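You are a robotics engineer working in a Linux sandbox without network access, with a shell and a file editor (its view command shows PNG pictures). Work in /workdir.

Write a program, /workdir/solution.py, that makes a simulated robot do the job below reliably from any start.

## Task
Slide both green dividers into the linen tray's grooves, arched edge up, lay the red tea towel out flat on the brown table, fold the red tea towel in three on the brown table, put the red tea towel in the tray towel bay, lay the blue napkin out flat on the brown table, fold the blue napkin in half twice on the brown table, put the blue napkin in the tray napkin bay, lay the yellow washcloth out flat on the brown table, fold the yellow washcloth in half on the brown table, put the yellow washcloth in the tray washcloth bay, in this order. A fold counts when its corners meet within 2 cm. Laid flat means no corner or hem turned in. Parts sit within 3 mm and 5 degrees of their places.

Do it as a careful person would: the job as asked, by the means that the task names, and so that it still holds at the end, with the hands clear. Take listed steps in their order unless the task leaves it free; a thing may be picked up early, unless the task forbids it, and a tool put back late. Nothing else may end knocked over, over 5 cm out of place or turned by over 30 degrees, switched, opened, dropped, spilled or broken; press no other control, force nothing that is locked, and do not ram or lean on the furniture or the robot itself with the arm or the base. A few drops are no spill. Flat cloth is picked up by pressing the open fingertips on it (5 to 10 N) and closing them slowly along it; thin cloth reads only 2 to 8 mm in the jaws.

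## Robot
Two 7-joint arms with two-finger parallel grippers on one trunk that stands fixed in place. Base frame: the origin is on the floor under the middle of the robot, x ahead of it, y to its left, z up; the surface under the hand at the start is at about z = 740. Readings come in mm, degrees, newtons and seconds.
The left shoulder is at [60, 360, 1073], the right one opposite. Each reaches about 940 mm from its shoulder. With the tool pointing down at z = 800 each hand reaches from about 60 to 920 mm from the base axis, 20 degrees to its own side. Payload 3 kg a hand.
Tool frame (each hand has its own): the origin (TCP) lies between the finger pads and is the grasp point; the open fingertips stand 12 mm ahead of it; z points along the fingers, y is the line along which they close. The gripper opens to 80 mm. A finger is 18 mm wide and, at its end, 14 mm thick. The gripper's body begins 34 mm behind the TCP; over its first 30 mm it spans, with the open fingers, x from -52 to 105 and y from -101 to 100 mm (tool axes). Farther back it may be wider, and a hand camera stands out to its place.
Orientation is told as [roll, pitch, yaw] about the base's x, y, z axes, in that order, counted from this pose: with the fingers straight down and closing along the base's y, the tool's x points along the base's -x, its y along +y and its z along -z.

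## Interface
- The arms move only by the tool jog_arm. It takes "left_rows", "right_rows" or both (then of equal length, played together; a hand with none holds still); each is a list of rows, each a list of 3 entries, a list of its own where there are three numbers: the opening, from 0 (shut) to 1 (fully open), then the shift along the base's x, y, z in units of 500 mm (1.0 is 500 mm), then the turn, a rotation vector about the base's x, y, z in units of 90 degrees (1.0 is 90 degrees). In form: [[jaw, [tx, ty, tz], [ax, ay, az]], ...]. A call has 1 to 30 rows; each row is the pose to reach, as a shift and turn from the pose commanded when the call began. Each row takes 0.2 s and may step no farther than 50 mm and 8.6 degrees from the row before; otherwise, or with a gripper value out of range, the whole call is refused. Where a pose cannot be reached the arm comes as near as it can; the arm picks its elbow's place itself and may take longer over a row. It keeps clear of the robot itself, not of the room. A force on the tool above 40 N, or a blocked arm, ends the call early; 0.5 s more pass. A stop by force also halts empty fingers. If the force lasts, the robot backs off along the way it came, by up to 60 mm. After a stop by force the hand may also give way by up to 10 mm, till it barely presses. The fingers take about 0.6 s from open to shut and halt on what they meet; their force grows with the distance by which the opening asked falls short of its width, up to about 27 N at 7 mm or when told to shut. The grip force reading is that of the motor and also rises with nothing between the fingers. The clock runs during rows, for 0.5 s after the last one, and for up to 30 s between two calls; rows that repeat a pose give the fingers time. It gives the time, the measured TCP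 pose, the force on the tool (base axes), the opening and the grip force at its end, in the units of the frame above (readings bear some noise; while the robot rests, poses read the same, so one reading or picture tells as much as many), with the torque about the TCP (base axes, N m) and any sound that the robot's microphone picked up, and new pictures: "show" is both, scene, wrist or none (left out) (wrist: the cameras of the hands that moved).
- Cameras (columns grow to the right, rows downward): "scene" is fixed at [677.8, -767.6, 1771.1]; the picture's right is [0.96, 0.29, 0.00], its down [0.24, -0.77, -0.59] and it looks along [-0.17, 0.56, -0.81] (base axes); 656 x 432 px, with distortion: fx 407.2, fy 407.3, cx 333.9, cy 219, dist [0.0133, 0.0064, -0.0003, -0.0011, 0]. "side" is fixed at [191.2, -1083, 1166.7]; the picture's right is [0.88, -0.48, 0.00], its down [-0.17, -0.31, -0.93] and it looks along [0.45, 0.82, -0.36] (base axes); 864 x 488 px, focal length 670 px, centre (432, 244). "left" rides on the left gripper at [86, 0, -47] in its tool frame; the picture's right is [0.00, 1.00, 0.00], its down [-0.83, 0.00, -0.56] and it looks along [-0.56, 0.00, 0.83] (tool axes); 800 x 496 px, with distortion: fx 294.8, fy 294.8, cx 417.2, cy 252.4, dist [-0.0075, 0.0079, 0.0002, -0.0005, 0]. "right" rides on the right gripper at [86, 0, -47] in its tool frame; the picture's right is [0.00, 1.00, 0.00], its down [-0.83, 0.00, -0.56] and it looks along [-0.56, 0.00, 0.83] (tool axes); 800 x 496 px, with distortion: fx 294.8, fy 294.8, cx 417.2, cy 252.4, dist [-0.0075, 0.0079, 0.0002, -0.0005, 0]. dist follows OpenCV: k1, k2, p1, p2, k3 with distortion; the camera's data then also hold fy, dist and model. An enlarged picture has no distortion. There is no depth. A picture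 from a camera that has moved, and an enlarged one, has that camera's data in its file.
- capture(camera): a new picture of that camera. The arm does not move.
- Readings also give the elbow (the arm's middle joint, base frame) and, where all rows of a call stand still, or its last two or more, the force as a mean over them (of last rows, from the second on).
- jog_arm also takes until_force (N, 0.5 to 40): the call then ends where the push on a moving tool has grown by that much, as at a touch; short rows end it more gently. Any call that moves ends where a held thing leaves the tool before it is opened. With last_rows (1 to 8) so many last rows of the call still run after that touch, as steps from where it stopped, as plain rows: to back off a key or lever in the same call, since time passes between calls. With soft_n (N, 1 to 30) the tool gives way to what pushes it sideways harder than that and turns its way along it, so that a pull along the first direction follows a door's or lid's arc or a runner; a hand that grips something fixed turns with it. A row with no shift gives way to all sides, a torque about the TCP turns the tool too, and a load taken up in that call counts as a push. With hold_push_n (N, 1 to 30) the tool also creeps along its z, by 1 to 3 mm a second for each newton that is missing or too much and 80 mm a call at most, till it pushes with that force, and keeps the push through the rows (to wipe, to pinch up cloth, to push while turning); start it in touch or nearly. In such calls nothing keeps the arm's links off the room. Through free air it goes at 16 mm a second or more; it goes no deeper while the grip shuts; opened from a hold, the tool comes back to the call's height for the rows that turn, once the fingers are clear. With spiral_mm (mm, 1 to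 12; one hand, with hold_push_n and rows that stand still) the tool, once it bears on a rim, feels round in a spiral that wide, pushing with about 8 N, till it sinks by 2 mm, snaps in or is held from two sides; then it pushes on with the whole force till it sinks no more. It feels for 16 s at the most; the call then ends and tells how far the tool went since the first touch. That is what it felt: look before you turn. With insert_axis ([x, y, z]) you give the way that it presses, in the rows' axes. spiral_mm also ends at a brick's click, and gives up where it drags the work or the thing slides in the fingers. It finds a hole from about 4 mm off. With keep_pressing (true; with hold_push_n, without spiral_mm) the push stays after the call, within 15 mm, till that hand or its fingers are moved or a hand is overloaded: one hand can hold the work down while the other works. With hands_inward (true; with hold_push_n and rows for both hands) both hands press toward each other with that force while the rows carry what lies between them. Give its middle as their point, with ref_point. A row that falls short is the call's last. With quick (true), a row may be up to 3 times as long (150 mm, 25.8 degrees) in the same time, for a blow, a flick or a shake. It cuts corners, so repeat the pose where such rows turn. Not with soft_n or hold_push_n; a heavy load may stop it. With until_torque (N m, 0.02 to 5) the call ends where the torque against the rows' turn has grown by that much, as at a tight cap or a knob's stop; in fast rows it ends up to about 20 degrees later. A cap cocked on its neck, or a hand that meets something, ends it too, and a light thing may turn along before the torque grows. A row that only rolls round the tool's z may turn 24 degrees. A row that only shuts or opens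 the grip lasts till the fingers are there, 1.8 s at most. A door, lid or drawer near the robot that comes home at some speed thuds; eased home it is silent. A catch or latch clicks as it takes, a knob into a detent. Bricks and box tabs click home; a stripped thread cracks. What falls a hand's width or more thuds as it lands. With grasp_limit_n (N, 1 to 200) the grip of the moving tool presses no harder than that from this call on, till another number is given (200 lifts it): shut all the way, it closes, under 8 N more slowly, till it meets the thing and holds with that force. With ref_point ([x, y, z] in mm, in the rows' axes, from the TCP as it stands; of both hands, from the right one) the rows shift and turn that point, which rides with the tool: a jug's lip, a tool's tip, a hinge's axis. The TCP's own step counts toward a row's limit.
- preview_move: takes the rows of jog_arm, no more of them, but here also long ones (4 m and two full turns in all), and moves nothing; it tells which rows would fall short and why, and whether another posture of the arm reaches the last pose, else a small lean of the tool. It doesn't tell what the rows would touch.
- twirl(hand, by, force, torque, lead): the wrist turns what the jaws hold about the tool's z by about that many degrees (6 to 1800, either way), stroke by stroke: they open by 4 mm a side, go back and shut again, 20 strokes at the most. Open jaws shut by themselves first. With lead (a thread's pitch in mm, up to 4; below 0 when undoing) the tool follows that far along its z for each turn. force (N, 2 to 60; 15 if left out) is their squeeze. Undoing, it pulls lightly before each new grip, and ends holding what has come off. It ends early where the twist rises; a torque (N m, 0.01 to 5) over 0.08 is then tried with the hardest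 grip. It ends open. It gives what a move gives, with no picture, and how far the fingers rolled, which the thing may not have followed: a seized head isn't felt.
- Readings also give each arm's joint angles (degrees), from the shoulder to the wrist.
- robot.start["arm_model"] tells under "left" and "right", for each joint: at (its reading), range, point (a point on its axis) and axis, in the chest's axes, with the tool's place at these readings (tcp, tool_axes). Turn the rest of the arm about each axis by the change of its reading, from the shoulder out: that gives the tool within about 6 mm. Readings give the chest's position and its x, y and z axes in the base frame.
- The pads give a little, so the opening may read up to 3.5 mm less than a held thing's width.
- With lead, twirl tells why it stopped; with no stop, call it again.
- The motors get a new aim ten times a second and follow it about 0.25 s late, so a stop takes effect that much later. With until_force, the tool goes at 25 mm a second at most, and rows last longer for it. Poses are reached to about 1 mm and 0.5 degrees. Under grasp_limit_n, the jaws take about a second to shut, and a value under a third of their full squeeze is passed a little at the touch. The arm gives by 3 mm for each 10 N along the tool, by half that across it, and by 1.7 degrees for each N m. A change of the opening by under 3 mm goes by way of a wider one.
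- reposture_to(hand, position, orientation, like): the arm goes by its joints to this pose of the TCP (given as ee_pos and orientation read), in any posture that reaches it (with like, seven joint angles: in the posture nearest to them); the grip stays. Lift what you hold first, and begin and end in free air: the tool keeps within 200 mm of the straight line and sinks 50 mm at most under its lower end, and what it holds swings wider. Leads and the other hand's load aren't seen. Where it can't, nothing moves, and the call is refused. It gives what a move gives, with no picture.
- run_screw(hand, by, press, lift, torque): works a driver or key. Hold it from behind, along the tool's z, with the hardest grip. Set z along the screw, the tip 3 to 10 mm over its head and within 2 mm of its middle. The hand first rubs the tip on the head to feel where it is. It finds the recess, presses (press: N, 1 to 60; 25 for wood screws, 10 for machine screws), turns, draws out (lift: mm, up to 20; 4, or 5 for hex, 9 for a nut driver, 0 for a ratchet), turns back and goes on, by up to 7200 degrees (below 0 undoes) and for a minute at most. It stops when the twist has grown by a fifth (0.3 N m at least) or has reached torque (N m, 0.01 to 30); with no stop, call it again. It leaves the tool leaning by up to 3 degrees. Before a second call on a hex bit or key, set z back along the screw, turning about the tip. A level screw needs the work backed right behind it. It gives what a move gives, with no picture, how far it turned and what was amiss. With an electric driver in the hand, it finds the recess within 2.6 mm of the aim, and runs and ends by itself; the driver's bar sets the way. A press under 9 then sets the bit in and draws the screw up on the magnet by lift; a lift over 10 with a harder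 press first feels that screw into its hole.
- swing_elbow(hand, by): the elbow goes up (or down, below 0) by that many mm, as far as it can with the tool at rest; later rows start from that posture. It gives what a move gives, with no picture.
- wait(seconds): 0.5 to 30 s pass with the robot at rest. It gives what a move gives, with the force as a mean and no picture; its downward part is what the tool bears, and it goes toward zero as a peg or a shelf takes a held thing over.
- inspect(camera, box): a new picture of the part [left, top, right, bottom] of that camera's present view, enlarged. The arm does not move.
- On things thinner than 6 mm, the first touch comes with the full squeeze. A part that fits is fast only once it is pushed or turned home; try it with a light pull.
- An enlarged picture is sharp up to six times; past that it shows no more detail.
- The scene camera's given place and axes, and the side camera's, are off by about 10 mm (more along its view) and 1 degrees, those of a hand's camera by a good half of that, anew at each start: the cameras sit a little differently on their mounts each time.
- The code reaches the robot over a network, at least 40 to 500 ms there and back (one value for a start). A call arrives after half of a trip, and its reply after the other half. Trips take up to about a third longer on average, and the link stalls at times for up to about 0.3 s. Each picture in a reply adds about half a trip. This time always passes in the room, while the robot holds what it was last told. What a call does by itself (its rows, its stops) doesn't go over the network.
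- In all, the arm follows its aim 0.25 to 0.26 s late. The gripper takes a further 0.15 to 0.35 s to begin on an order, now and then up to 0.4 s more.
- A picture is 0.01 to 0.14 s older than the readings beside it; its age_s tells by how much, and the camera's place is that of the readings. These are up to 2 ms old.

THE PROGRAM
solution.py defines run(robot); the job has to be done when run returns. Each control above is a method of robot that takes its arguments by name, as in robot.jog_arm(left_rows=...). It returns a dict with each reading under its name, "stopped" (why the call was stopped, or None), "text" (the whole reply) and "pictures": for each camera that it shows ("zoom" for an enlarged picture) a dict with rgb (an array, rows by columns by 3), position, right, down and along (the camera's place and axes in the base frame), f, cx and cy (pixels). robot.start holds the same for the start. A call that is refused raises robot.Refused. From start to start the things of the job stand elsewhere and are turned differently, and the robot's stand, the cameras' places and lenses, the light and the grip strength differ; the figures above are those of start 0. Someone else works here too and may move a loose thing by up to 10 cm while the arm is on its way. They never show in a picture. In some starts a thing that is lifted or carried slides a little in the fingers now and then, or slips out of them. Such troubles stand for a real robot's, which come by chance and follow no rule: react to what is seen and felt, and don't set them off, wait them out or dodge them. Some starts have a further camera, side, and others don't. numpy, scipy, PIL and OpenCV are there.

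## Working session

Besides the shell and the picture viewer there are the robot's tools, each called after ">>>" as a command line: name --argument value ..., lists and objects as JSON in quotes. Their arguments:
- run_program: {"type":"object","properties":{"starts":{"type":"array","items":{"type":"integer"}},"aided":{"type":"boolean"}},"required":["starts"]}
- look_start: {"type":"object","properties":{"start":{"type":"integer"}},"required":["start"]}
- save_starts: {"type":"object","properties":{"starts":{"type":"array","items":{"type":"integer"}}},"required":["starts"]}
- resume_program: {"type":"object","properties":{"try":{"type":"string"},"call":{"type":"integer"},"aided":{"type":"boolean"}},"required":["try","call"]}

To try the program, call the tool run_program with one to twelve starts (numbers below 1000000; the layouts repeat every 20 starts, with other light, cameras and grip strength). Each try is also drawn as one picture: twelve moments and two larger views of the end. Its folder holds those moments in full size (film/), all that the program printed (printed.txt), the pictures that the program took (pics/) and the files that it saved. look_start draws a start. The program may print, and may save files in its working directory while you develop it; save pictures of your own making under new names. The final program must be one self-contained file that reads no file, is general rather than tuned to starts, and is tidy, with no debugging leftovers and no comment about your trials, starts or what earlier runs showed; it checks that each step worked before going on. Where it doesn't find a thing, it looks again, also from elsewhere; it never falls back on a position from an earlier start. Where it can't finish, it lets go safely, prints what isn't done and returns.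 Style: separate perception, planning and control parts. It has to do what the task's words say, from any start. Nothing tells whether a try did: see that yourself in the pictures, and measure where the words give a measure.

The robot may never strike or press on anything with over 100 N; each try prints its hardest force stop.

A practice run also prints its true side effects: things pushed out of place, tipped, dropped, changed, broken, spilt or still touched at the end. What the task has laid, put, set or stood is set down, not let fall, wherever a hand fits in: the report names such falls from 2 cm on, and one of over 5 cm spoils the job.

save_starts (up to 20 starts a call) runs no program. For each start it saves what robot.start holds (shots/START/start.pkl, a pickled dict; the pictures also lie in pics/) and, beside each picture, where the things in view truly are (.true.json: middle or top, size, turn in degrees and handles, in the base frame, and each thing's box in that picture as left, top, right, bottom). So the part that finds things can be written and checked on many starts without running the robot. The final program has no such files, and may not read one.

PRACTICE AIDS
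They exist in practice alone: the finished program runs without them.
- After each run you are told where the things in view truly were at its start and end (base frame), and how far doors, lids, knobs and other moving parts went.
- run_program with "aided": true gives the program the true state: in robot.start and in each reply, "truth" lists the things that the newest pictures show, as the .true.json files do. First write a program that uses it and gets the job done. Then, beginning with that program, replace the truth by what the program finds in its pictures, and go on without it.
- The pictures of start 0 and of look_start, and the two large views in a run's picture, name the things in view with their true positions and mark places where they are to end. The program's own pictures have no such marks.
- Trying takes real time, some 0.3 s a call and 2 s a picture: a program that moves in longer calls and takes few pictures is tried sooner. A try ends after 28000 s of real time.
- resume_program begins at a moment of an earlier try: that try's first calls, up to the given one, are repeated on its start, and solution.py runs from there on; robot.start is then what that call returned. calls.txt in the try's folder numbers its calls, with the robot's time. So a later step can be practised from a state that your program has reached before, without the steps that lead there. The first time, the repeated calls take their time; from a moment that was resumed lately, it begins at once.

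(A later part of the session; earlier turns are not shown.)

View /workdir/v/a.png

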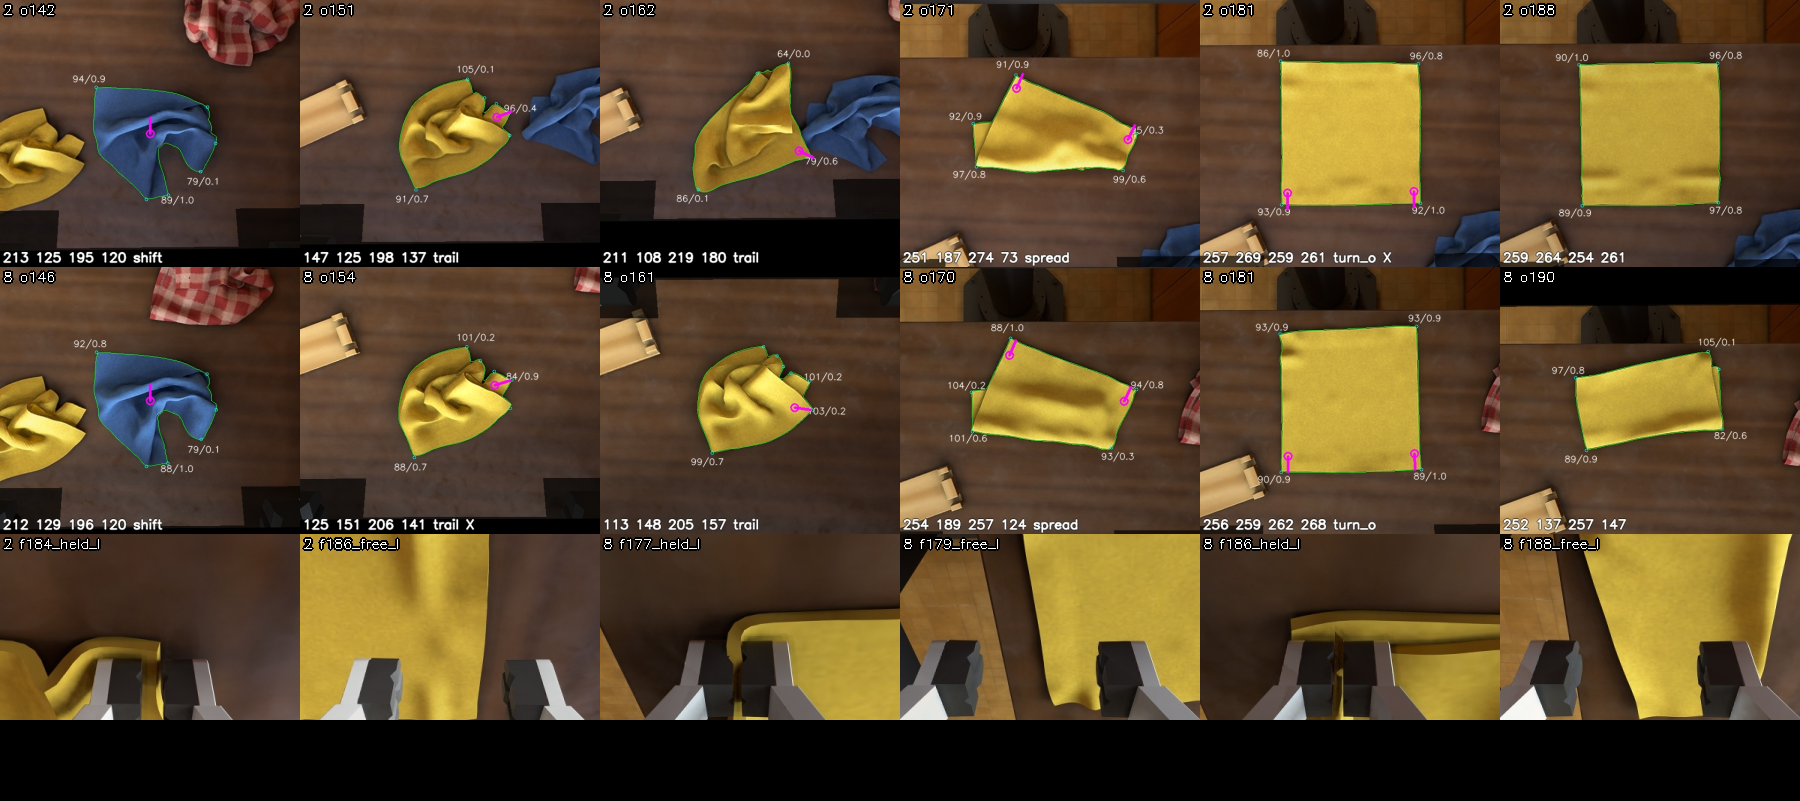

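```bash
cd /workdir && ls && wc -l src/*.py dev/*.py && cat src/a_base.py src/b_camera.py
```

```text
__pycache__
dev
pics
runs
shots
solution.py
src
start0
v
   103 src/a_base.py
   141 src/b_camera.py
   211 src/c_rigid.py
   109 src/d_cloth.py
   140 src/e_plan.py
   154 src/f_cloth_plan.py
   121 src/g_arms.py
    73 src/h_scene.py
   187 src/i_dividers.py
   190 src/j_cloth.py
    95 src/k_linen.py
     7 src/z_job.py
    48 dev/cal2.py
    73 dev/cal_test.py
    19 dev/col.py
    27 dev/dbg2.py
    17 dev/dc.py
    43 dev/debug.py
    31 dev/dry.py
     9 dev/dv.py
    15 dev/e1.py
    25 dev/e2.py
    20 dev/e3.py
   116 dev/e4.py
    18 dev/e5.py
    60 dev/e6.py
     1 dev/keys.py
    61 dev/lib0.py
    94 dev/lib1.py
    11 dev/mont.py
   118 dev/per1.py
    11 dev/sheet.py
    11 dev/summ.py
    23 dev/t.py
    11 dev/x1.py
    32 dev/x2.py
  2425 total
"""Fits the linen tray's two dividers, then spreads, folds and stows three cloths.

Lengths are in mm, angles in degrees, places in the robot's base frame. The parts:
geometry, perception (pictures to poses and outlines), planning (poses and outlines to
grasps and paths), control (the arms) and the job that ties them together.
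"""
import itertools
import math
from collections import namedtuple

import cv2
import numpy as np
from scipy import ndimage
from scipy.optimize import least_squares
from scipy.spatial.transform import Rotation

# The robot.
HANDS = ("left", "right")
SHOULDER = {"left": (60.0, 360.0, 1073.0), "right": (60.0, -360.0, 1073.0)}
ARM_LENGTH = 719.0                     # shoulder to wrist, stretched
WRIST_BACK, WRIST_ASIDE = 207.0, 88.0  # the wrist, from the TCP
FINGERTIP = 12.3                       # ahead of the TCP
FULL_OPENING = 80.0
CAMERA_AT = np.array([86.0, 0.0, -47.0])
CAMERA_ALONG = np.array([-0.559, 0.0, 0.829])
NOMINAL_TABLE = 740.0

# The tray and its dividers.
TRAY_LENGTH, TRAY_WIDTH = 580.0, 313.0
TRAY_RIM, TRAY_FLOOR = 45.0, 8.0       # above the table
GROOVE_AT, RIB_OUTSIDE = 98.0, 12.4    # from the tray's middle, from the groove's middle
BAY_PITCH = 191.5
DIVIDER_THICK, DIVIDER_LENGTH, DIVIDER_HEIGHT = 10.0, 292.0, 52.0
ARCH_RUN, ARCH_RISE = 36.0, 15.0
REST_LENGTH, REST_WIDTH = 180.0, 80.0

# The cloths, in the order of their bays. Each fold brings a hem over by a share of the side.
Cloth = namedtuple("Cloth", "name colour length width thick")
TOWEL = Cloth("red tea towel", "red", 430.0, 275.0, 2.0)
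NAPKIN = Cloth("blue napkin", "blue", 292.0, 292.0, 2.0)
WASHCLOTH = Cloth("yellow washcloth", "yellow", 255.0, 255.0, 3.0)
CLOTHS = (TOWEL, NAPKIN, WASHCLOTH)


class Unfinished(Exception):
    """A step could not be brought to its end."""


# ======================================================================================
# Geometry
# ======================================================================================

UP = np.array([0.0, 0.0, 1.0])
Pose = namedtuple("Pose", "at axes")


def vec(*values):
    return np.array(values, float)


def size(v):
    return float(np.linalg.norm(v))


def unit(v):
    return np.asarray(v, float) / max(size(v), 1e-9)


def lifted(xy, z):
    """The point or points with these x and y at height z."""
    xy = np.asarray(xy, float)[..., :2]
    return np.concatenate([xy, np.full(xy.shape[:-1] + (1,), float(z))], axis=-1)


def heading(v):
    return math.degrees(math.atan2(v[1], v[0]))


def toward(angle):
    return vec(math.cos(math.radians(angle)), math.sin(math.radians(angle)))


def left_of(v):
    return vec(-v[1], v[0])


def cross2(a, b):
    return a[..., 0] * b[..., 1] - a[..., 1] * b[..., 0]


def turn(axis, angle):
    return Rotation.from_rotvec(unit(axis) * math.radians(angle)).as_matrix()


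def angle_of(rotation):
    return math.degrees(Rotation.from_matrix(rotation).magnitude())


def tool(yaw=0.0, pitch=0.0, roll=0.0):
    """The tool's axes for an orientation as the robot tells it."""
    return (Rotation.from_euler("xyz", [roll, pitch, yaw], degrees=True).as_matrix()
            @ np.diag([-1.0, 1.0, -1.0]))


# ======================================================================================
# Perception: cameras
# ======================================================================================

class View:
    """A hand camera's picture with its geometry, corrected by the camera's mount error."""

    def __init__(self, picture, mount=np.zeros(6)):
        self.rgb = picture["rgb"]
        u, _, vt = np.linalg.svd(
            np.column_stack([picture["right"], picture["down"], picture["along"]]))
        self.at = np.array(picture["position"], float) + u @ vt @ mount[:3]
        self.axes = u @ vt @ Rotation.from_rotvec(mount[3:]).as_matrix()
        self.matrix = np.array([[picture["f"], 0, picture["cx"]],
                                [0, picture.get("fy", picture["f"]), picture["cy"]],
                                [0, 0, 1]], float)
        self.dist = np.array(picture.get("dist", np.zeros(5)), float)

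    def slopes(self, points):
        """Where points lie on the image plane at unit distance."""
        local = (np.asarray(points, float) - self.at) @ self.axes
        return local[..., :2] / np.maximum(local[..., 2:], 1e-3)

    def slopes_of_pixels(self, pixels):
        pixels = np.asarray(pixels, float).reshape(-1, 1, 2)
        return cv2.undistortPoints(pixels, self.matrix, self.dist).reshape(-1, 2)

    def pixels(self, slopes):
        x, y = np.moveaxis(np.clip(slopes, -2.5, 2.5), -1, 0)
        k1, k2, p1, p2, k3 = self.dist
        r2 = x * x + y * y
        gain = 1 + r2 * (k1 + r2 * (k2 + r2 * k3))
        bent = np.stack([x * gain + 2 * p1 * x * y + p2 * (r2 + 2 * x * x),
                         y * gain + 2 * p2 * x * y + p1 * (r2 + 2 * y * y)], -1)
        return bent * np.diag(self.matrix)[:2] + self.matrix[:2, 2]

    def sees(self, slopes):
        """True where the picture shows the room: within its frame and off the open fingers."""
        pixels = self.pixels(slopes)
        framed = ((pixels > 2) & (pixels < vec(*self.rgb.shape[1::-1]) - 3)).all(-1)
        fingers = (slopes[..., 1] > 0.25) & (abs(slopes[..., 0]) > 0.3) | (slopes[..., 1] > 0.7)
        return framed & ~fingers

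    def rays(self, slopes):
        return lifted(slopes, 1) @ self.axes.T

    def on_level(self, slopes, z):
        """Where the rays through image points meet the level z."""
        rays = self.rays(slopes)
        return self.at[:2] + rays[..., :2] * (z - self.at[2]) / np.minimum(rays[..., 2:], -0.05)

    def colours(self, points):
        """The colours at a 2-D array of points, and where they are valid."""
        slopes = self.slopes(points)
        pixels = self.pixels(slopes).astype(np.float32)
        rgb = cv2.remap(self.rgb, pixels[..., 0], pixels[..., 1], cv2.INTER_CUBIC)
        return rgb, self.sees(slopes)


class Plan:
    """A view redrawn as a map of one level; rows run along x and columns along y."""

    def __init__(self, view, centre, half, z, cell=1.0):
        self.origin, self.cell = np.asarray(centre, float)[:2] - half, cell
        steps = cell * np.arange(int(2 * half / cell))
        self.xy = self.origin + np.stack(np.meshgrid(steps, steps, indexing="ij"), -1)
        self.rgb, self.seen = view.colours(lifted(self.xy, z))

    def place(self, pixels):
        return self.origin + self.cell * np.asarray(pixels, float)[..., ::-1]

    def pixel(self, xy):
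        return ((np.asarray(xy, float) - self.origin) / self.cell)[..., ::-1]


def morph(mask, operation, radius):
    disk = cv2.getStructuringElement(cv2.MORPH_ELLIPSE, (2 * radius + 1,) * 2)
    return cv2.morphologyEx(mask.astype(np.uint8), operation, disk) > 0


def contours(mask):
    found = cv2.findContours(mask.astype(np.uint8), cv2.RETR_EXTERNAL, cv2.CHAIN_APPROX_NONE)[0]
    return [contour[:, 0] for contour in found]


def match_features(views, centre):
    """Rows of (view, other view, image point, other image point) that show the same spot."""
    sift = cv2.SIFT_create(1500, contrastThreshold=0.008)
    features = []
    for view in views:
        plan = Plan(view, centre, 420, NOMINAL_TABLE + 5)
        spots, marks = sift.detectAndCompute(cv2.cvtColor(plan.rgb, cv2.COLOR_RGB2GRAY),
                                             morph(plan.seen, cv2.MORPH_ERODE, 8).astype(np.uint8))
        xy = plan.place(np.reshape([spot.pt for spot in spots], (-1, 2)))
        features.append((xy, marks, view.slopes(lifted(xy, NOMINAL_TABLE + 5))))
    rows = []
    for (i, a), (j, b) in itertools.combinations(enumerate(features), 2):
        if min(len(a[0]), len(b[0])) < 2:
            continue
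        near = np.linalg.norm(a[0][:, None] - b[0][None], axis=2) < 45
        for pair in cv2.BFMatcher().knnMatch(a[1], b[1], k=2, mask=near.astype(np.uint8)):
            if len(pair) == 2 and pair[0].distance < min(260, 0.7 * pair[1].distance):
                rows.append((i, j, *a[2][pair[0].queryIdx], *b[2][pair[0].trainIdx]))
    return np.reshape(rows, (-1, 6))


def calibrate(pictures, centre):
    """The mount error under which one camera's rays meet best, and the heights they meet at."""
    views = [View(picture) for picture in pictures]
    matches = match_features(views, centre)
    if len(matches) < 40:
        return None, None
    i, j = matches[:, :2].astype(int).T
    axes, places = np.array([v.axes for v in views]), np.array([v.at for v in views])

    def meet(mount):
        at = places + axes @ mount[:3]
        turned = axes @ Rotation.from_rotvec(mount[3:]).as_matrix()
        a = np.einsum("nij,nj->ni", turned[i], lifted(matches[:, 2:4], 1))
        b = np.einsum("nij,nj->ni", turned[j], lifted(matches[:, 4:6], 1))
        normal, base = np.cross(a, b), at[j] - at[i]
        sine = np.linalg.norm(normal, axis=1)
        depth = (np.cross(base, b) * normal).sum(1) / sine ** 2
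        return (base * normal).sum(1) / sine, at[i, 2] + a[:, 2] * depth, sine

    usual = vec(5, 5, 10, 0.01, 0.01, 0.01)
    mount = np.zeros(6)
    for scale in (4, 1.5, 0.5):
        mount = least_squares(lambda m: np.r_[meet(m)[0], 0.5 * m / usual], mount,
                              loss="cauchy", f_scale=scale, x_scale=usual).x
    gaps, heights, sine = meet(mount)
    return mount, heights[(abs(gaps) < 1) & (sine > 0.2)]


def table_height(heights):
    """The level near the nominal one at which most matched spots lie."""
    levels = NOMINAL_TABLE + np.arange(-25, 25, 0.5)
    level = levels[np.argmax((abs(heights[:, None] - levels) < 2).sum(0))]
    return float(np.median(heights[abs(heights - level) < 3]))
```

```bash
cd /workdir && cat src/d_cloth.py src/e_plan.py src/f_cloth_plan.py
```

```text
# ======================================================================================
# Perception: cloths
# ======================================================================================

Tip = namedtuple("Tip", "at index arms inward angle trueness")


def cloth_tones(plan, area):
    """For each colour, where a map shows it for sure and where it may, judged against the table."""
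    rgb = cv2.GaussianBlur(plan.rgb.astype(np.float32), (0, 0), 0.8)
    tone = np.log(rgb + 4)
    sample = tone[area][::7]
    warm, sandy = sample[:, 0] - sample[:, 1], sample[:, 1] - sample[:, 2]
    brown = ((warm > 0.08) & (warm < 0.5) & (sandy > 0.08) & (sandy < 0.55)
             & (abs(warm - sandy) < 0.2) & (sample[:, 1] < 5.1))
    tone -= np.median(sample[brown] if brown.sum() > 200 else sample, axis=0)
    u, v, light = tone[..., 0] - tone[..., 1], tone[..., 1] - tone[..., 2], tone.mean(-1)
    glaring = (rgb[..., 1] > 232) & (rgb.max(-1) > 246)
    sure = {"red": (u - v > 0.42) & (u > 0.25) & (light > -0.7),
            "blue": (u + v < -1.1) & (v < -0.45) & (light > -1),
            "yellow": (v - u > 0.55) & (u > -0.42) & (light > -0.3)
            | glaring & (rgb[..., 0] > 246) & (rgb[..., 2] < 200)}
    likely = {"red": (u - v > 0.24) & (light > -0.55) | glaring
              | (light > 0.5) & (v - u < 0.15) & (u + v > -0.75),
              "blue": (u + v < -0.8) & (v < -0.35) | glaring & (rgb[..., 2] > rgb[..., 0]),
              "yellow": (v - u > 0.3) & (u > -0.45) & (light > -0.1)
              | (v - u > 0.6) & (u > -0.3) & (light > -0.9)
              | (glaring | (light > 0.6) & (u < -0.08)) & (rgb[..., 2] <= rgb[..., 0])}
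    return {colour: morph(mask & area, cv2.MORPH_OPEN, 2) for colour, mask in sure.items()}, likely


def cloth_mask(plan, colour, area):
    """The region of a map that the cloth of this colour covers, or None."""
    area = area & plan.seen
    if area.sum() < 5000:
        return None
    sure, likely = cloth_tones(plan, area)
    if not sure[colour].any():
        return None
    distance = {name: ndimage.distance_transform_edt(~mask) for name, mask in sure.items() if mask.any()}
    nearest = distance[colour] < np.min(list(distance.values()), axis=0) + 3
    mask = likely[colour] & area & nearest & (distance[colour] < (42 if colour == "red" else 120))
    mask = morph(ndimage.binary_fill_holes(morph(mask, cv2.MORPH_CLOSE, 2)), cv2.MORPH_OPEN, 1)
    labels, count = ndimage.label(mask)
    mask = labels == 1 + np.argmax(np.bincount(labels[sure[colour]], minlength=count + 2)[1:])
    return mask if mask.sum() > 3000 else None


def fit_line(points):
    """A point on the best line, its direction from first to last, and the scatter about it."""
    middle = points.mean(0)
    _, spread, ways = np.linalg.svd(points - middle, full_matrices=False)
    return middle, ways[0] * np.sign(ways[0] @ (points[-1] - points[0])), spread[1] / math.sqrt(len(points))


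def bell(value, width):
    return math.exp(-0.5 * (value / width) ** 2)


class Outline:
    """A cloth's border on the table, counter-clockwise with a point every millimetre."""

    def __init__(self, plan, mask):
        self.plan, self.mask = plan, mask
        self.area, self.centre = float(mask.sum()), plan.xy[mask].mean(0)
        self.cut_off = (mask & ~ndimage.binary_erosion(plan.seen, iterations=3)).sum() > 20
        loop = ndimage.gaussian_filter1d(plan.place(max(contours(mask), key=len)), 1.5, axis=0, mode="wrap")
        loop = loop if cross2(loop, np.roll(loop, -1, 0)).sum() > 0 else loop[::-1]
        loop = np.vstack([loop, loop[:1]])
        run = np.r_[0, np.cumsum(np.linalg.norm(np.diff(loop, axis=0), axis=1))]
        self.points = np.column_stack([np.interp(np.arange(run[-1]), run, values) for values in loop.T])
        before = self.points - np.roll(self.points, 16, 0)
        after = np.roll(self.points, -16, 0) - self.points
        bend = np.degrees(np.arctan2(cross2(before, after), (before * after).sum(1)))
        peaks = (bend > 30) & (bend >= ndimage.maximum_filter1d(bend, 31, mode="wrap"))
        self.tips = [self.tip(index) for index in np.flatnonzero(peaks)]

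    def arc(self, first, last):
        """The border's points from one index on to another."""
        count = len(self.points)
        return self.points[(first + np.arange((last - first) % count + 1)) % count]

    def tip(self, index):
        """A bend of the border, with how much it looks like one of the cloth's own corners."""
        (a, back, rough_a), (b, on, rough_b) = (fit_line(self.arc(index - 36, index - 5)[::-1]),
                                                fit_line(self.arc(index + 5, index + 36)))
        angle, at = math.degrees(math.acos(np.clip(back @ on, -1, 1))), self.points[index]
        meet = a + back * cross2(b - a, on) / cross2(back, on) if 12 < angle < 168 else at
        blunt = np.linalg.norm(self.arc(index - 8, index + 8) - meet, axis=1).min()
        trueness = (bell(angle - 89, 12) * bell(max(blunt - 2, 0), 2.5)
                    * bell(max(rough_a, rough_b, 0.45) - 0.45, 0.8))
        inward = unit(back + on) if angle < 120 else unit(left_of(on - back))
        return Tip(meet if blunt < 4 else at, index, (back, on), inward, angle, trueness)

    def covers(self, xy):
        """True for those places that lie on the cloth."""
        column, row = np.moveaxis(np.clip(np.round(self.plan.pixel(xy)).astype(int), 0, len(self.mask) - 1), -1, 0)
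        return self.mask[row, column]

    def box(self):
        """The corners of the smallest rectangle round the cloth."""
        return cv2.boxPoints(cv2.minAreaRect(self.points.astype(np.float32))).astype(float)

    def corners(self):
        """The border's outermost points toward the four corners of its box, counter-clockwise."""
        box = self.box()
        ways = [unit(box[k] - box[k - 1]) + unit(box[k] - box[(k + 1) % 4]) for k in range(4)]
        return sorted((self.tip(int(np.argmax(self.points @ way))) for way in ways), key=lambda tip: tip.index)

# ======================================================================================
# Planning: reach, viewpoints and divider grasps
# ======================================================================================

def reach_margin(hand, pose):
    """How far the arm is from being stretched with its tool at this pose."""
    span = pose.at - WRIST_BACK * pose.axes[:, 2] - SHOULDER[hand]
    along = span @ pose.axes[:, 2]
    return ARM_LENGTH - math.hypot(along, math.sqrt(span @ span - along ** 2) - WRIST_ASIDE)


def easy_yaw(hand, at):
    """The yaw at which the last joint stands in the middle of its range."""
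    return heading(at[:2] - SHOULDER[hand][:2]) + (-45 if hand == "left" else 45)


def twist(hand, pose):
    """How far the tool is turned from its easy yaw; the wrist allows about 160 either way."""
    forward = -pose.axes[:2, 0] - left_of(pose.axes[:2, 1])
    return (heading(forward) - easy_yaw(hand, pose.at) + 180) % 360 - 180


def feasible(hand, pose):
    return reach_margin(hand, pose) > 6 and abs(twist(hand, pose)) < 157


def flipped(pose):
    """The same grasp with the two fingers changing places."""
    return Pose(pose.at, pose.axes * (-1, -1, 1))


def viewpoint(target, height, yaw, pitch):
    """The tool pose whose camera looks at a target from this height above it."""
    axes = tool(yaw, pitch)
    along = axes @ CAMERA_ALONG
    return Pose(target + along * height / along[2] - axes @ CAMERA_AT, axes)


def overhead(hand, target, height, yaw, pitch=32):
    """A viewpoint within reach, with the picture's rows level with yaw or its opposite."""
    for lower in np.arange(1, 0.5, -0.05):
        for slant, angle in itertools.product((0, 8, 16), (yaw, yaw + 180)):
            pose = viewpoint(target, height * lower, angle, pitch - slant)
            if feasible(hand, pose):
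                return pose
    return viewpoint(target, height, yaw, pitch)


def compose(a, b):
    return Pose(a.at + a.axes @ b.at, a.axes @ b.axes)


def inverse(pose):
    return Pose(-pose.axes.T @ pose.at, pose.axes.T)


def is_standing(divider):
    return divider.axes[2, 2] > 0.94 and abs(divider.axes[2, 0]) < 0.2


def is_seated(divider, tray, side, floor_z):
    """True if the divider stands in that groove, both ends down, arch up."""
    feet = divider.at + np.array([(0, end * DIVIDER_LENGTH / 2, -DIVIDER_HEIGHT / 2)
                                  for end in (-1, 1)]) @ divider.axes.T
    off = feet[:, :2] - tray.groove(side)
    return (is_standing(divider) and abs(off @ tray.along).max() < 5
            and abs(feet[:, 2] - floor_z).max() < 6)


def top_grasp(divider, shifts=(0, 15, 30, 45)):
    """The right hand's grasp on a standing divider's top, as near its middle as reach allows."""
    along = divider.axes[:, 1] * np.sign(divider.axes[:2, 1] @ (vec(0, 1) + 0.01))
    across = unit(np.cross(along, UP))
    arch = np.cross(across, along)
    for shift in shifts:
        tilt, lean = min(shift / 4, 10), 3 * (shift > 40)
        axes = (turn(across, tilt) @ turn(along, -lean)
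                @ np.column_stack([-along, -across, -arch]))
        grasp = Pose(divider.at - shift * along + (10 + tilt / 2) * arch, axes)
        if reach_margin("right", grasp) > 5:
            break
    return grasp


def crosswise_grasp(divider, table_z):
    """A grasp from above across the middle of a divider that lies or leans anyhow."""
    along = divider.axes[:, 1]
    across = unit(np.cross(along, UP))
    half_height = abs(divider.axes[2, ::2]) @ (DIVIDER_THICK / 2, DIVIDER_HEIGHT / 2)
    tips = max(divider.at[2] - min(half_height, 8) + 1, table_z + 1.5)
    return Pose(lifted(divider.at, tips + FINGERTIP),
                np.column_stack([along, across, np.cross(along, across)]))


def end_grasp(divider, table_z):
    """The left hand's grasp across a flat divider from which a quarter turn stands it up."""
    arch = unit(lifted(divider.axes[:, 2], 0))
    outward = np.cross(UP, arch)
    tips = max(divider.at[2] - DIVIDER_THICK / 2, table_z) + 1
    return Pose(lifted(divider.at + 92 * outward, tips + FINGERTIP),
                np.column_stack([outward, arch, -UP]))


def held_pose(hand_pose, divider, width):
    """The divider in the tool's frame once pads that far apart have squared and centred it."""
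    held = compose(inverse(hand_pose), divider)
    gripped = held.axes[:, 0 if width < 25 else 2]
    gripped = gripped * np.sign(gripped[1])
    square = turn(np.cross(gripped, (0, 1, 0)), math.degrees(math.acos(min(gripped[1], 1))))
    return Pose(square @ held.at * (1, 0, 1), square @ held.axes)


def divider_over_groove(tray, side, sense, shift, foot_z, tilt):
    """A divider above a groove, shifted along it and tilted so that its right end is lower."""
    along = lifted(tray.across * np.sign(tray.across[1]), 0)
    across = np.cross(along, UP)
    axes = turn(across, tilt) @ np.column_stack([sense * across, sense * along, UP])
    foot = lifted(tray.groove(side), foot_z) + shift * along
    return Pose(foot + axes[:, 2] * DIVIDER_HEIGHT / 2, axes)


def divider_on_table(divider, spot, table_z):
    """Where to set down a held divider: on its foot, or flat with its arch away from the robot."""
    rise = divider.axes[2, 2]
    if abs(rise) < 0.7:
        face = UP * np.sign(divider.axes[2, 0])
        axes = np.column_stack([face, np.cross((1, 0, 0), face), (1, 0, 0)])
    else:
        along = vec(0, np.sign(divider.axes[1, 1]), 0)
        arch = UP if rise > 0 else turn((0, 1, 0), -30) @ -UP
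        axes = np.column_stack([np.cross(along, arch), along, arch])
    return Pose(lifted(spot, table_z - (divider_corners() @ axes.T)[:, 2].min()), axes)


def rest_border(dividers):
    """The largest y that the rest under these standing dividers can reach."""
    return max(d.at[1] + abs(d.axes[1, :2]) @ (REST_WIDTH / 2 - 24, REST_LENGTH / 2)
               for d in dividers)


# ======================================================================================
# Planning: where to pinch a cloth
# ======================================================================================

# A pinch: where the inner pad stands on the cloth, and the way from the hem into the cloth.
Pinch = namedtuple("Pinch", "at inward")
Hem = namedtuple("Hem", "score first second")
BITE = 22.0


def diagonal(cloth):
    return math.hypot(cloth.length, cloth.width)


def footing(outline, pinch):
    """The share of the inner fingertip that would stand on the cloth."""
    grid = np.array(list(itertools.product((1, 6, 11), (-7, -3, 0, 3, 7))))
    return outline.covers(pinch.at + grid @ np.array([pinch.inward, left_of(pinch.inward)])).mean()


def tip_pinch(outline, tip, deeper=0):
    """A pinch that closes along the middle line of a tip."""
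    for bite in BITE + deeper + np.arange(4, 50, 4):
        pinch = Pinch(tip.at + bite * tip.inward, tip.inward)
        if footing(outline, pinch) > 0.9:
            break
    return pinch


def hem_pinch(outline, tip, sense, start=11, deeper=0):
    """A pinch across the border, counter-clockwise (1) or clockwise (-1) from a tip."""
    for run, slant in sorted(itertools.product(range(start, start + 50, 4), (0, 25, 50)),
                             key=lambda option: option[0] + option[1] / 2):
        index = tip.index + sense * run
        near = sorted((index + sense * 3, index + sense * 40))
        along = sense * fit_line(outline.arc(*near))[1]
        inward = toward(heading(along) + sense * (90 - slant))
        pinch = Pinch(outline.points[index % len(outline.points)] + (BITE + deeper) * inward, inward)
        if footing(outline, pinch) > 0.85:
            break
    return pinch


def find_hems(outline, cloth):
    """Pairs of tips that one of the cloth's own hems seems to join, the likeliest first."""
    hems = []
    for a, b in itertools.permutations(outline.tips, 2):
        arc, span, way = outline.arc(a.index, b.index), size(b.at - a.at), unit(b.at - a.at)
        if not 170 < span < 1.06 * cloth.length or len(arc) > 1.4 * span:
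            continue
        bow = np.quantile(abs(cross2(way, arc - a.at)), 0.75)
        true = sorted(tip.trueness * bell(1 - arm @ way, 0.1) for tip, arm in ((a, a.arms[1]), (b, -b.arms[0])))
        sharp = min(1.0, (180 - max(a.angle, b.angle)) / 70)
        whole = max(bell(span / side - 0.99, 0.07) for side in (cloth.length, cloth.width))
        hems.append(Hem(bell(bow, 0.05 * span) * (0.1 + 0.9 * true[1]) * sharp
                        * (0.3 + 0.3 * true[0] + 0.4 * whole), a, b))
    return sorted(hems, key=lambda hem: -hem.score)


def far_ends(outline):
    """The two tips that lie farthest apart, the truer corner last."""
    tips = outline.tips if len(outline.tips) > 1 else outline.corners()
    ends = max(itertools.combinations(tips, 2), key=lambda pair: size(pair[0].at - pair[1].at))
    return sorted(ends, key=lambda tip: tip.trueness)


def slant_pinches(outline, cloth):
    """Pinches at both ends of a drawn-out cloth; a square's off its diagonal, to part its corners."""
    a, b = far_ends(outline)
    if cloth.length > cloth.width:
        return tip_pinch(outline, a), tip_pinch(outline, b)
    sense = max((-1, 1), key=lambda s: abs(cross2(unit(a.at - b.at), b.arms[s > 0])))
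    return tip_pinch(outline, a), hem_pinch(outline, b, sense, start=55)


def middle_pinch(outline, a, b):
    """A pinch across the border, halfway between two neighbouring corners."""
    arc = outline.arc(a.index, b.index)
    inward = left_of(unit(b.at - a.at))
    return Pinch(arc[len(arc) // 2] + BITE * inward, inward)


# ======================================================================================
# Planning: the hands' poses and paths for cloth
# ======================================================================================

Grip = namedtuple("Grip", "pinch yaw pose")


def tip_pose(xy, z, axes):
    """The tool pose that has the fingertips at this place."""
    return Pose(lifted(xy, z) - FINGERTIP * axes[:, 2], axes)


def leaning(hand, pose, most=50):
    """The pose with the fingers slanted away from the shoulder as far as reach demands."""
    axis = np.cross(lifted(pose.at - SHOULDER[hand], 0), UP)
    for angle in range(0, most + 1, 2):
        leant = Pose(pose.at, turn(axis, angle) @ pose.axes)
        if reach_margin(hand, leant) > 15:
            break
    return leant


def plan_grip(hand, pinch, z, outward=None):
    """How a hand can make a pinch at height z, with its camera outward if that is given; or None."""
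    options = []
    for yaw, lean in itertools.product(heading(pinch.inward) + vec(90, -90), (0, 8, -8, 16, -16)):
        pose = tip_pose(pinch.at, z + 7 * abs(math.sin(math.radians(lean))),
                        turn(lifted(pinch.inward, 0), lean) @ tool(yaw))
        if feasible(hand, pose) and feasible(hand, raised(pose, 60)) and reach_margin(hand, pose) > 14:
            cost = abs(lean) / 8 + abs(twist(hand, pose)) / 200
            options.append((cost + (0 if outward is None else 4 * toward(yaw) @ outward), Grip(pinch, yaw, pose)))
    return min(options, key=lambda option: option[0])[1] if options else None


def body_extent(yaw, way):
    """How far an upright gripper's body reaches from its fingers in this direction."""
    ahead = toward(yaw) @ way
    return max(52 * ahead, -105 * ahead) + 101 * abs(cross2(toward(yaw), way))


def plan_pair(pinches, z):
    """The two hands' grips for two pinches, the cloth's body on the far side if possible; or None."""
    options = []
    for left, right in (pinches, pinches[::-1]):
        way = unit(left.at - right.at)
        grips = {"left": plan_grip("left", left, z, way), "right": plan_grip("right", right, z, -way)}
        if way[1] > -0.25 and all(grips.values()) and size(left.at - right.at) > 20 + (
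                body_extent(grips["left"].yaw, -way) + body_extent(grips["right"].yaw, way)):
            options.append((way[1] + (cross2(left.inward + right.inward, way) > 0), grips))
    return max(options, key=lambda option: option[0])[1] if options else None


def pair_steps(grips, middle, z, span, bearing=90.0, tilt=0.0):
    """Both hands' poses with their line, right to left, at this bearing and the fingers tilted ahead."""
    swing = bearing - heading(grips["left"].pinch.at - grips["right"].pinch.at)
    slant = turn(lifted(toward(bearing), 0), -tilt)
    return {hand: tip_pose(middle + sign * span / 2 * toward(bearing), z, slant @ tool(grips[hand].yaw + swing))
            for hand, sign in zip(HANDS, (1, -1))}


def in_step(*stages):
    """Paths for the hands from a list of poses that they are to pass together."""
    return {hand: [stage[hand] for stage in stages] for hand in stages[0]}


def fold_arc(start, end, z, end_z, count=10):
    """Fingertip places along the arch that carries a hem over without pulling on the rest."""
    height = 0.4 * size(end - start)
    for angle in np.linspace(0, math.pi, count + 1)[1:]:
        share = (1 - math.cos(angle)) / 2
        yield start + share * (end - start), z + share * (end_z - z) + height * math.sin(angle)
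```

```bash
cd /workdir && cat src/g_arms.py src/h_scene.py
```

```text
# ======================================================================================
# Control: the arms
# ======================================================================================

Step = namedtuple("Step", "at axes opening", defaults=(None, None, None))


def between(a, b, share):
    change = Rotation.from_matrix(b.axes @ a.axes.T).as_rotvec()
    return Pose(a.at + share * (b.at - a.at),
                Rotation.from_rotvec(share * change).as_matrix() @ a.axes)


def raised(pose, by):
    return Pose(pose.at + by * UP, pose.axes)


class Arms:
    """Moves the hands through poses in the base frame and takes their pictures."""

    def __init__(self, robot):
        self.robot, self.reading = robot, robot.start
        self.aim = {hand: self.pose(hand) for hand in HANDS}
        self.opening = {hand: FULL_OPENING for hand in HANDS}
        self.mount = {hand: np.zeros(6) for hand in HANDS}

    def pose(self, hand):
        roll, pitch, yaw = self.reading[hand + "_orientation"]
        return Pose(vec(*self.reading[hand + "_ee_pos"]), tool(yaw, pitch, roll))

    def width(self, hand):
        return self.reading[hand + "_gripper_width"]

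    def force(self, hand):
        return vec(*self.reading[hand + "_contact_force"])

    @staticmethod
    def blend(hand, start, goal, share):
        """The pose part of the way, turning through the wrist's range and not past its stop."""
        spin = twist(hand, goal) - twist(hand, start)
        spin += easy_yaw(hand, goal.at) - easy_yaw(hand, start.at)
        pose = between(start, Pose(goal.at, turn(UP, -spin) @ goal.axes), share)
        return Pose(pose.at, turn(UP, share * spin) @ pose.axes)

    def rows(self, paths, step):
        """For each hand, a pose and an opening per row; the hands pass their steps together."""
        rows = {hand: [(self.aim[hand], self.opening[hand])] for hand in paths}
        for steps in zip(*paths.values()):
            legs, count = {}, 1
            for hand, (at, axes, opening) in zip(paths, (Step(*s) for s in steps)):
                start, before = rows[hand][-1]
                goal = Pose(start.at if at is None else at, start.axes if axes is None else axes)
                swing = 20 * angle_of(self.blend(hand, start, goal, 0.05).axes @ start.axes.T)
                count = max(count, math.ceil(size(goal.at - start.at) / step), math.ceil(swing / 8.3))
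                legs[hand] = (start, goal, before if opening is None else opening)
            for hand, (start, goal, opening) in legs.items():
                rows[hand] += [(self.blend(hand, start, goal, k / count), opening)
                               for k in range(1, count + 1)]
        return {hand: hand_rows[1:] for hand, hand_rows in rows.items()}

    def move(self, paths, step=48, hold=0, **options):
        """Runs each hand's list of steps; False if the robot ended the move early."""
        rows = {hand: r + r[-1:] * hold for hand, r in self.rows(paths, step).items()}
        for first in range(0, max(map(len, rows.values())), 30):
            orders = {}
            for hand in rows:
                base, part = self.aim[hand], rows[hand][first:first + 30]
                orders[hand + "_rows"] = [
                    [opening / FULL_OPENING, ((pose.at - base.at) / 500).tolist(),
                     (Rotation.from_matrix(pose.axes @ base.axes.T).as_rotvec(True) / 90).tolist()]
                    for pose, opening in part]
                self.aim[hand], self.opening[hand] = part[-1]
            self.reading = self.robot.jog_arm(**orders, **options)
            yielding = "hold_push_n" in options or "soft_n" in options
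            astray = any(size(self.pose(hand).at - self.aim[hand].at) > 9 for hand in rows)
            failed = bool(self.reading["stopped"]) or astray and not yielding
            if failed:
                break
        for hand in rows:
            # Rows count from the commanded pose, which the robot does not tell: estimate it.
            self.aim[hand] = between(self.aim[hand], self.pose(hand), 1 if failed or yielding else 0.6)
        return not failed

    def go(self, hand, pose=None, opening=None, **options):
        return self.move({hand: [Step(*(pose or (None, None)), opening)]}, **options)

    def rise(self, hands, by, **options):
        return self.move({hand: [raised(self.aim[hand], by)] for hand in hands}, **options)

    def settle(self, hand, pose, within=0.8):
        """Repeats an order till the hand stands where it is wanted."""
        for _ in range(4):
            now = self.pose(hand)
            if size(now.at - pose.at) < within and angle_of(now.axes @ pose.axes.T) < 0.4 * within:
                break
            self.go(hand, pose, hold=1)

    def push_down(self, hand, force, rows, **options):
        """Lets the hand sink till it bears on something with this force."""
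        return self.go(hand, hold=rows, hold_push_n=force, insert_axis=[0, 0, -1], **options)

    def picture(self, hand, box=None):
        reply = (self.robot.inspect(camera=hand, box=box) if box
                 else self.robot.capture(camera=hand))
        return next(iter(reply["pictures"].values()))

    def view(self, hand, zoom=None):
        """The hand camera's present view; with zoom, the half width of a box about its middle."""
        box = None
        if zoom:
            camera = self.robot.start["pictures"][hand]
            x, y, half = camera["cx"], camera["cy"], zoom * camera["f"]
            bottom = min(y + 0.62 * half, y + 0.37 * camera["f"])
            box = [int(x - half), max(int(bottom - 1.24 * half), 0), int(x + half), int(bottom)]
        return View(self.picture(hand, box), self.mount[hand])

    def view_from(self, hand, pose, zoom=None):
        self.go(hand, pose, FULL_OPENING, hold=2)
        return self.view(hand, zoom)


# ======================================================================================
# Control: looking round
# ======================================================================================

HOME = {"left": Pose(vec(380, 430, 1080), tool()), "right": Pose(vec(380, -430, 1080), tool())}
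SURVEY_AT = {"left": vec(540, 250, NOMINAL_TABLE), "right": vec(600, -400, NOMINAL_TABLE)}
SURVEY_VIEWS = ((330, -45, 30), (330, -35, 0), (330, 35, 0), (330, 45, 30), (450, 0, 25))


class Scene:
    """What has been measured of the table and the tray."""

    def __init__(self, arms):
        self.arms = arms
        self.table_z = self.near_x = self.wall_y = self.tray = self.rest_y = None
        self.first_views = {}

    def survey(self):
        """Calibrates both hand cameras on their halves of the table, and measures the table."""
        pictures = {hand: [] for hand in HANDS}
        for shift in (0, -60):
            for height, yaw, pitch in SURVEY_VIEWS:
                self.arms.move({hand: [viewpoint(SURVEY_AT[hand] + (shift, 0, 0), height, sign * yaw, pitch)]
                                for hand, sign in zip(HANDS, (-1, 1))}, hold=2, show="wrist")
                for hand in HANDS:
                    pictures[hand].append(self.arms.reading["pictures"].get(hand)
                                          or self.arms.picture(hand))
            results = {hand: calibrate(pictures[hand], SURVEY_AT[hand]) for hand in HANDS}
            if all(mount is not None for mount, _ in results.values()):
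                break
        else:
            raise Unfinished("the hand cameras found too little to calibrate on")
        for hand in HANDS:
            self.arms.mount[hand] = results[hand][0]
            self.first_views[hand] = View(pictures[hand][-1], results[hand][0])
        view = self.first_views["left"]
        self.table_z = table_height(results["left"][1])
        self.near_x = table_edge(view, self.table_z, 0, (180, 420), (-100, 500))
        self.wall_y = table_edge(view, self.table_z, 1, (500, 780), (self.near_x + 20, self.near_x + 400))
        self.find_tray(self.first_views["right"])

    def find_tray(self, view=None):
        """Searches the right half of the table for the tray, from several places if need be."""
        rim_z = self.table_z + TRAY_RIM
        for shift in ((0, 0), (0, -120), (-100, 0), (0, 140)):
            if view is None:
                pose = overhead("right", SURVEY_AT["right"] + (*shift, 0), 450, 0, 25)
                view = self.arms.view_from("right", pose)
            tray = fit_tray(view, rim_z, search_tray(view, rim_z))
            if tray and self.tray:
                self.tray = Tray(tray.middle, tray.angle + 180 * (tray.along @ self.tray.along < 0))
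            elif tray:
                self.tray = orient_tray(view, self.table_z + TRAY_FLOOR, tray)
            if tray:
                return
            view = None
        raise Unfinished("the tray was not found")

    def view_tray(self, spot_of, height, zoom):
        """A view from above a spot of the tray, on which the tray's pose is measured anew."""
        rim_z = self.table_z + TRAY_RIM
        for _ in range(3):
            facing = 180 + (self.tray.angle + 90) % 180 - 90
            pose = overhead("right", lifted(spot_of(self.tray), rim_z), height, facing)
            view = self.arms.view_from("right", pose, zoom)
            tray = fit_tray(view, rim_z, self.tray)
            if tray:
                self.tray = tray
                return view
            self.find_tray()
        raise Unfinished("the tray could not be measured")
```

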